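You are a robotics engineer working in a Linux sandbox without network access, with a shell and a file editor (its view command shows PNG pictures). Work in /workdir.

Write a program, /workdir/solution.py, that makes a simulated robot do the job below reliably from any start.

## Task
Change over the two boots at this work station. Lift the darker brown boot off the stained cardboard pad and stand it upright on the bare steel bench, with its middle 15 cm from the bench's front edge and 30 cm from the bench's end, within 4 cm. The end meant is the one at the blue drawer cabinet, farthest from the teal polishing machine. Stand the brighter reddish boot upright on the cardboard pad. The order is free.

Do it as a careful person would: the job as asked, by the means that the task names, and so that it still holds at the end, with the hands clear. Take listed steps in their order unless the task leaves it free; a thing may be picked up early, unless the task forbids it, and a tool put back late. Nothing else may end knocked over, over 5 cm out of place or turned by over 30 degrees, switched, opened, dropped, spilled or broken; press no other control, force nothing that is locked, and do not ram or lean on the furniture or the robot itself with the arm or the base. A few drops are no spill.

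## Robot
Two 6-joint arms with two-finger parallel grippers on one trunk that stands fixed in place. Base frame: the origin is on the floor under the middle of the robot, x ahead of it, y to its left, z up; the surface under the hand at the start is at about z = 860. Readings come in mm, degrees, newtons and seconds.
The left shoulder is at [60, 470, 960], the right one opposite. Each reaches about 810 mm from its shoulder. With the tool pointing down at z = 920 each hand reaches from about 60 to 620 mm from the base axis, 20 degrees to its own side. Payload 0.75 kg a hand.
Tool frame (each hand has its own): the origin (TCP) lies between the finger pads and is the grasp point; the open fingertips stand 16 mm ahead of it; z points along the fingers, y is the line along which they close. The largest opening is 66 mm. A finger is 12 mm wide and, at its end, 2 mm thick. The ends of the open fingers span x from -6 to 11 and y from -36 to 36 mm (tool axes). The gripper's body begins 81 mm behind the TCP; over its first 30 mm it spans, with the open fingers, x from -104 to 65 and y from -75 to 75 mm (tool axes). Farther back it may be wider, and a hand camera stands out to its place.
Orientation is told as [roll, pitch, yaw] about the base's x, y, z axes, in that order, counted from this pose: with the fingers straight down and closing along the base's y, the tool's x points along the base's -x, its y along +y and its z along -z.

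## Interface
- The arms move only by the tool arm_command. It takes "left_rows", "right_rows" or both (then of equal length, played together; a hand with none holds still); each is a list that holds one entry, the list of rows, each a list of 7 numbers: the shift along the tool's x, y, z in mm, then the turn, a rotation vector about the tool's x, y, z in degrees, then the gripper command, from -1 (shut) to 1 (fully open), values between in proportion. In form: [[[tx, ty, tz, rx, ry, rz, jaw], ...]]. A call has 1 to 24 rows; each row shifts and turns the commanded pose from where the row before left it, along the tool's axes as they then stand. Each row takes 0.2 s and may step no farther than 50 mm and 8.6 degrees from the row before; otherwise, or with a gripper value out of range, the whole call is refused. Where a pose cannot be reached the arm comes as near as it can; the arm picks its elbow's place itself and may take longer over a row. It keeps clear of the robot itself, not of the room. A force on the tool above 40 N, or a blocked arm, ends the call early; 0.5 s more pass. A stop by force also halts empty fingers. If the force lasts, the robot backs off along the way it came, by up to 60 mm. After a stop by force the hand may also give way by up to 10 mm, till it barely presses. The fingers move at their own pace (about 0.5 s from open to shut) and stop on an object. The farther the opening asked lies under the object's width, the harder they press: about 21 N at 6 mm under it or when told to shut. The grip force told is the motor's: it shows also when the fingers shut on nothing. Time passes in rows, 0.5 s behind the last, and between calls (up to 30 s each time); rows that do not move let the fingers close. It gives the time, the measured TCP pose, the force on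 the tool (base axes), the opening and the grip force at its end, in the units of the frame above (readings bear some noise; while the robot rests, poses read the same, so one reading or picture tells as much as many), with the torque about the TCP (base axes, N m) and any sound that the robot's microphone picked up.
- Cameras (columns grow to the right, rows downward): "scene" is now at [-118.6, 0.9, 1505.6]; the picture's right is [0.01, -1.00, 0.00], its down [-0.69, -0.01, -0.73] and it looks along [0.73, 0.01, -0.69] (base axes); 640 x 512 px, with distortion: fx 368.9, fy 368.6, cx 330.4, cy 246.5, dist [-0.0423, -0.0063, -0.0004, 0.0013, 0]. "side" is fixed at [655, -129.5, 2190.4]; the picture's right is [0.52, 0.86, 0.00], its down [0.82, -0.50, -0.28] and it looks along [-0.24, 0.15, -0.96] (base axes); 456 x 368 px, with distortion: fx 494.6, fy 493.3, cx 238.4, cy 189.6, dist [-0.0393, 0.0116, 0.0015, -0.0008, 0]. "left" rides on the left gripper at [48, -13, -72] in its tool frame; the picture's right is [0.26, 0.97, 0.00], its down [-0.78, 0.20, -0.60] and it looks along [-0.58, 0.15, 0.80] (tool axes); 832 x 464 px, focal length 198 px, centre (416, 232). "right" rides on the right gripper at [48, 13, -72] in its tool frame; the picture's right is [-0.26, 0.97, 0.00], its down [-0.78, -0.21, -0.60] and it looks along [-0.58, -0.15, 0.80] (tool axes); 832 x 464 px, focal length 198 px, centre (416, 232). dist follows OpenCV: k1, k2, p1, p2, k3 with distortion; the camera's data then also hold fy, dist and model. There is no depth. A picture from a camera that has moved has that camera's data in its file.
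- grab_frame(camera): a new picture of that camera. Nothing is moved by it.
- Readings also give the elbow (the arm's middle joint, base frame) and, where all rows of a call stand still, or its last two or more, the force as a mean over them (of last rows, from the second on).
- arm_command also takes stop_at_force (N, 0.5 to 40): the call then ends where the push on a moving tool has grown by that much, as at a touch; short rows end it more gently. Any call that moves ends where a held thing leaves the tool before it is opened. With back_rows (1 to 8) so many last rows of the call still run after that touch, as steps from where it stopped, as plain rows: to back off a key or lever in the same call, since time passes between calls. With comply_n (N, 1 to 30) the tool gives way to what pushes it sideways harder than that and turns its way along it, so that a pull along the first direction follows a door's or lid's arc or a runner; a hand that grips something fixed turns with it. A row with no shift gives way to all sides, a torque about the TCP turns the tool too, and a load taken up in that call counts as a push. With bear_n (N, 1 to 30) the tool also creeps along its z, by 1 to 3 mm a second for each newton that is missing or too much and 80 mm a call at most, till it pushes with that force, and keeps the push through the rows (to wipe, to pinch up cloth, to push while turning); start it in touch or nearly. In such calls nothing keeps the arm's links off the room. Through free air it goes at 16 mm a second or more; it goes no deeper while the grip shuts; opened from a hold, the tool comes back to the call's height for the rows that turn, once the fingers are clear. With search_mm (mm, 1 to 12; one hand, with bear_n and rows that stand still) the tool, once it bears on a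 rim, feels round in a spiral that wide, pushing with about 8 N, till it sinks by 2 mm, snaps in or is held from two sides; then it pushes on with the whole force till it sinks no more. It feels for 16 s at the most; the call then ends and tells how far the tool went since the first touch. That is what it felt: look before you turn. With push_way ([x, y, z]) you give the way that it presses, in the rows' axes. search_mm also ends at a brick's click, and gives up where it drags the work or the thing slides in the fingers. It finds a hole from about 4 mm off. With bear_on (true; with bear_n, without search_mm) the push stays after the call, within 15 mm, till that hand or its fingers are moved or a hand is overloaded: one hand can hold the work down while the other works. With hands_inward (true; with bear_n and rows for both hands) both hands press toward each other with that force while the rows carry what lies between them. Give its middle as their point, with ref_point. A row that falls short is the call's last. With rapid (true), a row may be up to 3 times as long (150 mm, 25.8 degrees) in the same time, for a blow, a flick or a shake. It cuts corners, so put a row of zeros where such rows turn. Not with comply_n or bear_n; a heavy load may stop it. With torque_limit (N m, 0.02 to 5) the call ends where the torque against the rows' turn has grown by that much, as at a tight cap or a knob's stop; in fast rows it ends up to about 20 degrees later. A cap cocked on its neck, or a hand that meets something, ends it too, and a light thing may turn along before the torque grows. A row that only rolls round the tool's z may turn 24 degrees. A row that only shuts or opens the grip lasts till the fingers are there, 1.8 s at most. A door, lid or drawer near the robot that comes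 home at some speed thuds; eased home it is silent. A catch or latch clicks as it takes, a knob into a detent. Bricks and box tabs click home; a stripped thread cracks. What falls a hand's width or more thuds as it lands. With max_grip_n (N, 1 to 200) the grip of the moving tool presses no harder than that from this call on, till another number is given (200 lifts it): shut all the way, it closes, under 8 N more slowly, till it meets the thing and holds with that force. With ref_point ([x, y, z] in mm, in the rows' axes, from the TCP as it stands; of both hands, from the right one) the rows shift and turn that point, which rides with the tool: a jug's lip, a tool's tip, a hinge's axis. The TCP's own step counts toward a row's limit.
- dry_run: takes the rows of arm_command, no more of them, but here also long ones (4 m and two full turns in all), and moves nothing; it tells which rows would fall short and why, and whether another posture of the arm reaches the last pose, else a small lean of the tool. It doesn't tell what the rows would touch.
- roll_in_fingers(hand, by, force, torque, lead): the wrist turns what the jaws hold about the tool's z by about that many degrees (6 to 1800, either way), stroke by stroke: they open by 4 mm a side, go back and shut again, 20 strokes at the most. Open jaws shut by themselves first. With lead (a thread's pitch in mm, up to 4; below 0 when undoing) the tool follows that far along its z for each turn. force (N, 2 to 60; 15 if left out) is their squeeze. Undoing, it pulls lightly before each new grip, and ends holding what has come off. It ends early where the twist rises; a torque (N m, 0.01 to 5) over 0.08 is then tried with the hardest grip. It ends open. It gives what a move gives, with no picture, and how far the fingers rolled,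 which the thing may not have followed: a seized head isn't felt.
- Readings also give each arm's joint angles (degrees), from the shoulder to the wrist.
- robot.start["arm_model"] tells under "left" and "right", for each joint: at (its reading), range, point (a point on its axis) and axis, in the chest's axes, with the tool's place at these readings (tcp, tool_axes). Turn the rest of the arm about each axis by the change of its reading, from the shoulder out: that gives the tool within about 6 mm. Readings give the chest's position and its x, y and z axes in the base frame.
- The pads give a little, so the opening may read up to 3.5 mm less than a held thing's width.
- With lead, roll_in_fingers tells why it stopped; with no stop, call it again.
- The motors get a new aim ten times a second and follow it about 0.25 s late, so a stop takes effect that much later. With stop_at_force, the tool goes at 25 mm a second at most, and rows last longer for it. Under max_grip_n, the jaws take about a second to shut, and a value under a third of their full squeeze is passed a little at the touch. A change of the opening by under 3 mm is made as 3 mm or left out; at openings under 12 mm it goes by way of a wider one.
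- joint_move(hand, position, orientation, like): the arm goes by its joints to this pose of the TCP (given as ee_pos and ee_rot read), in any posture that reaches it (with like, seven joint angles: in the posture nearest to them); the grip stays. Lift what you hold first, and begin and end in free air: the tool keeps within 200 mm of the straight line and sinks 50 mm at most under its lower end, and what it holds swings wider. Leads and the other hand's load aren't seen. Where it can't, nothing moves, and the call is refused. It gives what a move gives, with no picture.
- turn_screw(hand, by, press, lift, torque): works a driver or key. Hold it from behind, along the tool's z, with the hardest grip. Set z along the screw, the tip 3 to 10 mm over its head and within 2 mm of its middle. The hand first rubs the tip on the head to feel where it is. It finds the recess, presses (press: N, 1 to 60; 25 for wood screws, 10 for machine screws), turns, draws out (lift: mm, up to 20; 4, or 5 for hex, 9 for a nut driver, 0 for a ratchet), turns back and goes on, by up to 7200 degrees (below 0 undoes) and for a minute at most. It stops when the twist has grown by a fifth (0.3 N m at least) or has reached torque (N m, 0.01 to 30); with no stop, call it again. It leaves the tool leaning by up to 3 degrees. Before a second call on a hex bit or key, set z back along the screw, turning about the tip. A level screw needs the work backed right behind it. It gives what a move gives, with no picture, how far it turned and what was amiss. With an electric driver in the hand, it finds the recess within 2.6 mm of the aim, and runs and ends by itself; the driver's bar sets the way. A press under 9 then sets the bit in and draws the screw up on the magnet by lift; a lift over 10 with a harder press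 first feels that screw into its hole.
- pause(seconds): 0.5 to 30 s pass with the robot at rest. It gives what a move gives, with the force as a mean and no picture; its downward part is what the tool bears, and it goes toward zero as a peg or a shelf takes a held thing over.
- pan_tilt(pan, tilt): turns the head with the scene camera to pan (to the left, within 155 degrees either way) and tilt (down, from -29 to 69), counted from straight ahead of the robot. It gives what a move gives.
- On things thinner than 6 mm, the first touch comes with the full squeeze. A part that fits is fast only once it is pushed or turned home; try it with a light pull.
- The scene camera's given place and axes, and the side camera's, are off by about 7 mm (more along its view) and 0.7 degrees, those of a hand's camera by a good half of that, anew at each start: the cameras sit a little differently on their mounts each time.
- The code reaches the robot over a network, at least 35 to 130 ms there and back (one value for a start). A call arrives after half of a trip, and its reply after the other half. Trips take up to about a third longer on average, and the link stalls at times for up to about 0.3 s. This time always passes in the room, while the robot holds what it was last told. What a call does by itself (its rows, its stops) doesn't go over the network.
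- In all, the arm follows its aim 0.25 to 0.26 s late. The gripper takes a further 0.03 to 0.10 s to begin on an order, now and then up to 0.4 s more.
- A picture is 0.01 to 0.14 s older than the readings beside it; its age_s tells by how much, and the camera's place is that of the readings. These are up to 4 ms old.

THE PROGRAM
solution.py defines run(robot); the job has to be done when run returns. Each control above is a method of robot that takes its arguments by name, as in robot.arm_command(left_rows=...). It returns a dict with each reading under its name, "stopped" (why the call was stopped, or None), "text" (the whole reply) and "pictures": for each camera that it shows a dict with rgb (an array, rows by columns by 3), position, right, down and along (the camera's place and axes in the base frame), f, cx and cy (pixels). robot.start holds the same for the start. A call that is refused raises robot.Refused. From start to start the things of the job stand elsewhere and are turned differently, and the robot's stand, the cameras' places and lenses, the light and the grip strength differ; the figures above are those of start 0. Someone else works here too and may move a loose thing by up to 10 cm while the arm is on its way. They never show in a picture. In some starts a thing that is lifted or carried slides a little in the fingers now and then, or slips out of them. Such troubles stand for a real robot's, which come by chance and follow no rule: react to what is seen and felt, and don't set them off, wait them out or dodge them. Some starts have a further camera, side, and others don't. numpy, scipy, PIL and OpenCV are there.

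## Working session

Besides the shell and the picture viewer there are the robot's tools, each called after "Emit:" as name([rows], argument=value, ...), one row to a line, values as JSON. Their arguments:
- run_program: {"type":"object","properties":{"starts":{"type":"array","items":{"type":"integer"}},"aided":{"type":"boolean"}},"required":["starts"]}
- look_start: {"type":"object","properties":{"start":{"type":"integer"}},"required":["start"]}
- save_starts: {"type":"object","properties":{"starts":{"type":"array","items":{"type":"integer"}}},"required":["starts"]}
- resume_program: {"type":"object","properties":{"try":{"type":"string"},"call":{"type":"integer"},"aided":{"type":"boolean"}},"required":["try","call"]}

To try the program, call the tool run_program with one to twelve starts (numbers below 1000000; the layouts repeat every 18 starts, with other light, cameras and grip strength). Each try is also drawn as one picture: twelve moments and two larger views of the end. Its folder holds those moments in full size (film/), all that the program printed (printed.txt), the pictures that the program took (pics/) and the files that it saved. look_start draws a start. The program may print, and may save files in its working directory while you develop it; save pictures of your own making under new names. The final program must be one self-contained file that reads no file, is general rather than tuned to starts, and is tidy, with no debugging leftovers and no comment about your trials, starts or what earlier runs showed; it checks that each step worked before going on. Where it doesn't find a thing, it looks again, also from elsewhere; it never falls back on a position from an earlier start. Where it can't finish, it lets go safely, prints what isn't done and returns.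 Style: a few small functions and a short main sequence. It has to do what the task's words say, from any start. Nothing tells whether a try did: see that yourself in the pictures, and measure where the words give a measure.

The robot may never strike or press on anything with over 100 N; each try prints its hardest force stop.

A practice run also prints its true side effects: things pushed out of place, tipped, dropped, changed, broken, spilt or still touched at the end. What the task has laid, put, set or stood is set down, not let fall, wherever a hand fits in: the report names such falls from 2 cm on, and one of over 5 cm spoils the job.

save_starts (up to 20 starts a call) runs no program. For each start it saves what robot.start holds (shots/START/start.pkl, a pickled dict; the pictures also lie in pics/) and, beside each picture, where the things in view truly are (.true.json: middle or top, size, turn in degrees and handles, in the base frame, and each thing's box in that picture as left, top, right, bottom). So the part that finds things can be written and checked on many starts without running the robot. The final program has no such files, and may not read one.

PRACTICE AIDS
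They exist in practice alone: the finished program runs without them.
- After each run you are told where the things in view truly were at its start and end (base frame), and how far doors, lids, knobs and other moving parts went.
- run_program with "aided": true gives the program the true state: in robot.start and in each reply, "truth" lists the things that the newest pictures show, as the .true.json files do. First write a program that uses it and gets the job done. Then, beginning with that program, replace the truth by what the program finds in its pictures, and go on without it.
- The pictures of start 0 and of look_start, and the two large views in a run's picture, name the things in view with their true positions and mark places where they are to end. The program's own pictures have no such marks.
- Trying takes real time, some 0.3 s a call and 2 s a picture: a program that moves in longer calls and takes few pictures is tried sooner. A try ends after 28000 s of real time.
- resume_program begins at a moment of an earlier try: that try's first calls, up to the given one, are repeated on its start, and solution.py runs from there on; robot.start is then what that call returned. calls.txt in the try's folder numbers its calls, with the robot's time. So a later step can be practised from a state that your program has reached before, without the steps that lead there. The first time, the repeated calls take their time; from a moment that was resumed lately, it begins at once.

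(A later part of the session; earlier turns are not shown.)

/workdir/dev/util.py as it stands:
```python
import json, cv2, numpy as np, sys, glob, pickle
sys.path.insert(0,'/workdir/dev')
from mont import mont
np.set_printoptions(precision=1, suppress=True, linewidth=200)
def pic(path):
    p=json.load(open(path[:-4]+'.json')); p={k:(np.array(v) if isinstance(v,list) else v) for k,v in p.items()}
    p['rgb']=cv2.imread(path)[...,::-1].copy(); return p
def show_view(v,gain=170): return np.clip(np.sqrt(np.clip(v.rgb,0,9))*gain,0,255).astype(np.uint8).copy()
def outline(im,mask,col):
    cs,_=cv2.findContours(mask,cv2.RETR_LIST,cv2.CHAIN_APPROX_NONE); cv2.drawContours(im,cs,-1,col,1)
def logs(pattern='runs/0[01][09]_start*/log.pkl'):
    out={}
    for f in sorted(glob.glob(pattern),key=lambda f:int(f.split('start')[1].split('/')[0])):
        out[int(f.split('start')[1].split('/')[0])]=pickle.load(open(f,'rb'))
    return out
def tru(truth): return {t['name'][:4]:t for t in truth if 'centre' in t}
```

```bash
cd /workdir; cat dev/act.py dev/dbg.py; cat dev/e7.py; cat dev/t19.py
```

```text
# ---------------------------------------------------------------- handling a boot

class Setback(Exception):
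    """A step didn't work; the hand lets go and the station is looked at anew."""


def require(condition, trouble):
    if not condition:
        raise Setback(trouble)


def vantage(boot, hold):
    """The tool's pose from which its camera sees the whole boot."""
    return boot @ frame((0, -hold.side * 160 * np.tan(np.radians(hold.tilt)), 105)) @ grasp(hold)


def over_rim(tool):
    return frame((0, 0, 38)) @ tool @ frame((0, 0, -30))


def see_boot(arm, guesses, spread):
    """The best fit of the boot in the hand camera's picture, and the share of it that fits."""
    view, tool = arm.look()
    fingers = view.cover(finger_parts(arm.opening), tool, 3)
    return max((fit_outline(view, BOOT, guess, GRIP, spread, (25, 18, 12, 8, 5, 3, 3), fingers)
                for guess in guesses), key=lambda fit: fit[1])


def sight(arm, boot, hold):
    """Finds the boot with the hand camera, which shares the arm's errors."""
    require(arm.move(vantage(boot, hold)), 'the arm was stopped on its way')
    guesses = [frame((x, y, 0)) @ boot for x, y in product((-30, 0, 30), repeat=2)]
    boot, share = see_boot(arm, guesses, (12, 12, 8, 3, 3, 5))
    require(share > 0.55, 'the hand camera does not find the boot')
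    return boot


def grasp_at(boot, hold):
    """The tool's pose for the grasp. The boot's seeming lean to its side is left out."""
    yaw, pitch, _ = Rotation.from_matrix(boot[:3, :3]).as_euler('ZYX', degrees=True)
    return upright(*transform(boot, GRIP), yaw) @ frame(turn=(0, pitch, 0)) @ frame(-GRIP) @ grasp(hold)


def take(arm, boot, hold):
    """Lowers the fingers astride the front of the shaft, and pinches it."""
    for _ in range(5):
        require(arm.move(grasp_at(boot, hold), step=12), 'the fingers met something')
        boot, share = see_boot(arm, [boot], (3, 3, 3, 0.5, 0.5, 0.5))
        require(share > 0.2, 'the boot is not between the fingers')
        miss = abs(transform(inv(boot), arm.pose[:3, 3]) - GRIP) / (5, 2, 3)
        if miss.max() < 1:
            break
    require(miss.max() < 3, 'the hand does not get to the boot')
    arm.grip(-1)
    require(holding(arm), 'the fingers did not get the boot')


def holding(arm):
    return 2 < arm.opening < 25


def carry(arm, path, undisturbed):
    """Lifts the boot, carries it along the path and stands it down."""
    tools = path @ inv(path[0]) @ arm.pose
    for tool in [tools[0], *tools[:-2:3], tools[-1]]:
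        moved = arm.move(frame((0, 0, LIFT)) @ tool, step=12, turn_step=4)
        require(holding(arm), 'the boot slipped out')
        if not (moved and undisturbed()):
            break
    for _ in range(2):
        arm.move(frame((0, 0, -6)) @ tool, step=8)


def let_go(arm):
    """Opens the fingers, draws them out of the shaft and parks the arm."""
    if arm.jaw < 1:
        arm.grip(1)
    if arm.pose[2, 3] < BENCH_Z + GRIP[2] + 45:
        arm.move(over_rim(arm.pose), step=12)
    arm.park()


def move_boot(robot, arms, scene, name, goal):
    """Takes the boot one leg of the way to its goal."""
    other, = set(scene.boots) - {name}
    boot, obstacles = scene.boots[name], [scene.boots[other]]
    hold = plan(scene, boot, goal, obstacles).hold
    arm = arms[hold.hand]
    try:
        seen = sight(arm, scene.bench @ boot, hold)
        require(still_there(robot, scene, scene.boots), 'a boot has been moved')
        bench = frame((*(seen - scene.bench @ boot)[:2, 3], 0)) @ scene.bench
        hold, path, _ = plan(scene._replace(bench=bench), boot, goal, obstacles,
                             [entry for entry in HOLDS if entry[:2] == hold[:2]])
        require(arm.move(over_rim(grasp_at(seen, hold))), 'the arm was stopped on its way')
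        seen, share = see_boot(arm, [seen], (6, 6, 6, 1.5, 1.5, 1.5))
        require(share > 0.35 and still_there(robot, scene, scene.boots), 'a boot has been moved')
        take(arm, seen, hold)
        carry(arm, bench @ path, lambda: still_there(robot, scene, [other]))
    except Setback as trouble:
        print(f'With the {name} boot: {trouble}.')
    let_go(arm)


# ---------------------------------------------------------------- the job

def jobs_left(scene):
    """The boots that are not in their places yet, with their goals, in the order to do them."""
    dark, reddish = scene.boots['dark'], scene.boots['reddish']
    jobs = []
    if norm(dark[:2, 3] - DARK_PLACE) > 18 or pad_gap(scene, dark) < 0:
        jobs.append(('dark', Goal(DARK_PLACE, None, False)))
    sole = transform(inv(scene.pad) @ reddish, BOOT.parts[0])[:, :2]
    if np.any(abs(sole) > scene.pad_size - 12):
        jobs.append(('reddish', Goal(scene.pad[:2, 3], yaw_of(scene.pad), True)))
    return jobs


def next_job(scene, jobs):
    """The first job, unless the reddish boot is in its way: then that goes aside first."""
    name, goal = jobs[0]
    dark, reddish = scene.boots['dark'], scene.boots['reddish']
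    aside = Goal((scene.pad[0, 3] - scene.pad_size[1] - 90, scene.pad[1, 3] + 130), 90, False)
    if name == 'dark' and norm(reddish[:2, 3] - aside.place) > 40:
        if plan(scene, dark, goal, [reddish]).cost > plan(scene, dark, goal, []).cost + 2 * LEG_COST:
            return 'reddish', aside
    return name, goal


def run(robot):
    arms = {hand: Arm(robot, hand) for hand in SHOULDERS}
    for arm in arms.values():
        arm.park()
        arm.calibrate()
    scene = survey(robot)
    for _ in range(12):
        if scene is None or not jobs_left(scene):
            break
        move_boot(robot, arms, scene, *next_job(scene, jobs_left(scene)))
        scene = survey(robot)
    if scene is None:
        print('Not done: the bench, the pad and two standing boots are not all to be seen.')
    else:
        for name, _ in jobs_left(scene):
            print(f'Not done: the {name} boot is not in its place.')


# ================= practice logging (never part of the final file)
import pickle
np.set_printoptions(precision=1, suppress=True, linewidth=220)
LOG=[]; ST={'truth':None,'t':0,'stage':''}
def _T():
    return {t['name'][:4]:t for t in (ST['truth'] or []) if 'centre' in t}
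def _ts(keys=('dark','redd','stai')):
    T=_T(); return ' '.join('%s(%.0f,%.0f,%.0f y%.0f t%.0f f%.0f)'%(k,*T[k]['centre'],T[k]['yaw'],T[k]['tilt'],T[k]['foot_top_z'][0]) for k in keys if k in T)
class Proxy:
    def __init__(s,r): s.r=r; s.start=r.start; s.Refused=r.Refused; ST['truth']=r.start.get('truth')
    def __getattr__(s,n):
        f=getattr(s.r,n)
        def g(**k):
            r=f(**k); ST['truth']=r.get('truth',ST['truth']); ST['t']=r.get('time_s',ST['t'])
            if r.get('stopped'): print('   !! STOPPED',r['stopped'])
            if 'sound' in r and r['sound']: print('   !! SOUND',r['sound'])
            if n=='grab_frame': ST['pic']=r['pictures'][k['camera']]
            return r
        return g
def _wrap(name,after=None,before=None,stage=True):
    f=globals()[name]
    def g(*a,**k):
        old=ST['stage']
        if stage: ST['stage']=name
        if before: before(*a,**k)
        try: r=f(*a,**k)
        finally: ST['stage']=old
        if after: after(r,*a,**k)
        return r
    globals()[name]=g
def _p(b): return '(%.0f,%.0f,%.0f y%.0f)'%(*b[:3,3],yaw_of(b))
def _survey(sc,robot):
    LOG.append(('survey',ST['pic'],ST['truth']))
    if sc is None: print('SURVEY none',_ts()); return
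    print('SURVEY t%.0f bench'%ST['t'],_p(sc.bench),'pad',_p(sc.pad),sc.pad_size*2,{k:_p(v) for k,v in sc.boots.items()},'| true',_ts())
_wrap('survey',_survey)
def _plan(leg,scene,boot,goal,obst,*a):
    P=scene.bench@leg.path; sp=posture(leg.hold.hand,frame((0,0,45))@P@grasp(leg.hold))[0]
    print('  plan',tuple(leg.hold),'cost %.0f'%leg.cost,'obst',len(obst),_p(P[0]),'->',_p(P[-1]),'span %.0f %.0f %.0f'%(sp[0],sp.max(),sp[-1]))
_wrap('plan',_plan,stage=False)
def _see(r,arm,guesses,spread):
    b,sh=r; g=guesses[len(guesses)//2]
    print('    see %.2f grip'%sh,transform(b,GRIP),'ypr',Rotation.from_matrix(b[:3,:3]).as_euler('ZYX',degrees=True),'moved',transform(inv(g)@b,GRIP)-GRIP,'tcp in boot',transform(inv(b),arm.pose[:3,3])-GRIP)
    LOG.append(('see',ST['stage'],ST['pic'],ST['truth'],b,arm.mount,arm.mount_error,arm.opening))
_wrap('see_boot',_see,stage=False)
_wrap('move_boot',before=lambda r,a,s,n,g:(ST.update(name=n[:4]),print('MOVE',n,g)))
for n in ('sight','take','carry','let_go'): _wrap(n)
_move=Arm.move; _grip=Arm.grip
def move(s,target,**k):
    r=_move(s,target,**k)
    if ST['stage'] in ('carry','let_go','take'):
        print('    %s t%.0f'%(ST['stage'],ST['t']),s.pose[:3,3],'err',s.pose[:3,3]-target[:3,3],turn_of(s.pose@inv(target)),'span %.0f w %.1f'%(posture(s.hand,s.pose)[0],s.opening),_ts((ST['name'],)))
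    if ST['stage']=='carry' and INHAND:
        s.robot.grab_frame(camera=s.hand); LOG.append(('held',ST['name'],ST['pic'],ST['truth'],s.mount,s.mount_error,s.opening,ST['grasp']))
    return r
def grip(s,jaw):
    r=_grip(s,jaw); print('    grip',jaw,'w %.1f F %.0f'%(s.opening,s.reading[s.hand+'_grasp_force']),s.pose[:3,3],_ts((ST['name'],)))
    if jaw<0 and INHAND:
        ST['grasp']=inv([l for l in LOG if l[0]=='see'][-1][4])@s.pose
        s.robot.grab_frame(camera=s.hand); LOG.append(('shut',ST['name'],ST['pic'],ST['truth'],s.mount,s.mount_error,s.opening,ST['grasp']))
    return r
Arm.move=move; Arm.grip=grip
INHAND=True
_run=run
def run(robot):
    try: _run(Proxy(robot))
    finally:
        print('END t%.0f'%ST['t'],_ts()); pickle.dump(LOG,open('log.pkl','wb'))

import pickle
np.set_printoptions(precision=1, suppress=True, linewidth=220)
LOG=[]
def T(a): return {t['name'][:4]:t for t in a.reading['truth'] if 'centre' in t}.get('redd')
def cycle(robot,a,boot,home,side,tilt,dl,z):
    G=frame((0,side*dl,z-157))@grasp(Hold('left',side,tilt))
    at=lambda b: grasp_at(b,Hold('left',side,tilt))@inv(grasp(Hold('left',side,tilt)))@G
    a.move(over_rim(at(boot)))
    boot,sh=see_boot(a,[boot,frame((12,0,0))@boot,frame((-12,0,0))@boot],(8,8,6,2,2,4)); t0=T(a)
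    if sh<0.35: print('LOST',sh); return None
    for k in range(3):
        tg=at(boot)
        if k==2: tg[2,3]=max(tg[2,3],a.pose[2,3])
        a.move(tg,step=12)
        boot,sh=see_boot(a,[boot],(3,3,3,.5,.5,.5))
        miss=transform(inv(boot),a.pose[:3,3])-G[:3,3]
        if (abs(miss)/(5,2,3)).max()<1: break
    t1=T(a); p1=a.pose; a.grip(-1); t2=T(a); w2=a.opening; p2=a.pose
    hold=inv(boot)@p1
    for n in range(4):
        a.move(frame((0,0,32))@p2,step=12)
        if a.pose[2,3]>p2[2,3]+24: break
    t3=T(a); p3=a.pose
    dy=home[2]-t3['yaw']; goal=upright(home[0]-t3['centre'][0],home[1]-t3['centre'][1],0,0)@frame(p2[:3,3],(0,0,dy))@frame(-p2[:3,3])@p2
    a.move(frame((25,0,32))@goal,step=12,turn_step=4); a.move(frame((0,0,32))@goal,step=12,turn_step=4)
    r=robot.grab_frame(camera='left'); t4=T(a); w4=a.opening
    LOG.append(('held',tilt,side,r['pictures']['left'],t4,a.mount,a.mount_error,a.opening,hold,boot,t0))
    a.move(frame((0,0,-9))@goal,step=8); t5=T(a); p5=a.pose
    a.grip(1); t6=T(a); p6=a.pose
    a.move(frame((0,0,55))@goal,step=10); t7=T(a); p7=a.pose
    B=upright(0,0,0,t0['yaw'])[:3,:3]
    d=lambda u,v:(np.subtract(u['centre'],v['centre'])@B*[1,side,1]).round()
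    ty=lambda u,v:-side*(u['yaw']-v['yaw'])
    print('CYC',tilt,dl,z,'| k',k,'miss',miss*[1,side,1],'push',d(t1,t0),'| shut w %.1f'%w2,'tw',ty(t2,t0),d(t2,t0),'| lift n',n,'tw',ty(t3,t0),'tilt',t3['tilt'],t4['tilt'],'w %.1f'%w4,'swing',((np.subtract(t3['centre'],t0['centre'])-(p3-p1)[:3,3])@B*[1,side,1]).round(),'low',t4['foot_top_z'][0]-860,
          '| down dz %.0f'%(p5[2,3]-p2[2,3]),'low',t5['foot_top_z'][0]-860,'tilt',t5['tilt'],'| open dz %.0f'%(p6[2,3]-p2[2,3]),'tilt',t6['tilt'],'| out dz %.0f'%(p7[2,3]-p2[2,3]),'tw',ty(t7,t5),d(t7,t5),'tilt',t7['tilt'])
    return upright(*(np.array(t7['centre'][:2])+boot[:2,3]-t0['centre'][:2]),boot[2,3],t7['yaw']+yaw_of(boot)-t0['yaw'])
def run(robot):
    L,R=Arm(robot,'left'),Arm(robot,'right')
    L.park(); R.park(); L.calibrate(); robot.pan_tilt(pan=0,tilt=45); robot.grab_frame(camera='scene')
    combos=[(t,dl,z) for t in (25,35,45) for dl in (0,4,8) for z in (157,163)]+[(15,0,157),(15,3,157)]
    rng=np.random.default_rng(int(robot.start['pictures']['scene']['rgb'].sum())); rng.shuffle(combos)
    boot=None
    for c in combos[:9]:
        if boot is None:
            for _ in range(2):
                robot.grab_frame(camera='scene'); L.reading=robot.pause(seconds=.5); t=T(L); side=-1 if t['yaw']>0 else 1
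                boot=upright(*t['centre'][:2],860,t['yaw']); L.move(vantage(boot,Hold('left',side,25)))
            if t['tilt']>10: break
            boot=sight(L,boot,Hold('left',side,25)); home=(400,260,-90*side)
        boot=cycle(robot,L,boot,home,side,*c)
    pickle.dump(LOG,open('log.pkl','wb'))
from util import *
import time
exec(open('dev/core.py').read()+open('dev/survey.py').read()+open('dev/plan.py').read())
ims=[];rows=[]
for s,L in logs('runs/012_*/log.pkl').items():
    for _,tilt,side,p,t,mount,err,w,hold,stand,t0 in L:
        if w<1: continue
        v=View(p); tool=v.pose@inv(mount); v.pose=tool@err@mount
        hid=v.cover(finger_parts(w),tool,3); exp=tool@inv(hold)
        fits=[fit_outline(v,BOOT,exp@frame(GRIP+(0,0,-dz),(roll*side,0,0))@frame(-GRIP),GRIP,(3,3,6,4,3,8),(25,18,12,8,5,3,3),hid) for dz in (0,12,24) for roll in (0,10)]
        b,sh=max(fits,key=lambda f:f[1])
        slide=(inv(b)@tool)[2,3]-hold[2,3]
        ts=(tool[2,3]-(stand@hold)[2,3])-(t['centre'][2]-t0['centre'][2])
        rows.append((s,tilt,w,sh,slide,ts,t['tilt']))
        if sh<0.45 or abs(slide-ts)>6 or ts>8:
            print(s,tilt,'w',w,'share %.2f'%sh,np.array([f[1]*10 for f in fits]).round(),'slide %.1f true %.1f'%(slide,ts),'tilt',t['tilt'],turn_of(inv(exp)@b))
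            im=show_view(v,210); outline(im,v.cover(BOOT.parts,b),(0,255,0)); ims.append(im[:330])
R=np.array(rows); print(len(R),'err sd',(R[:,4]-R[:,5]).std(),'mean',(R[:,4]-R[:,5]).mean(),'share',np.percentile(R[:,3],[0,10,50,90])*100)
mont(ims[:12],3,'dev/b.png',0.75)
```

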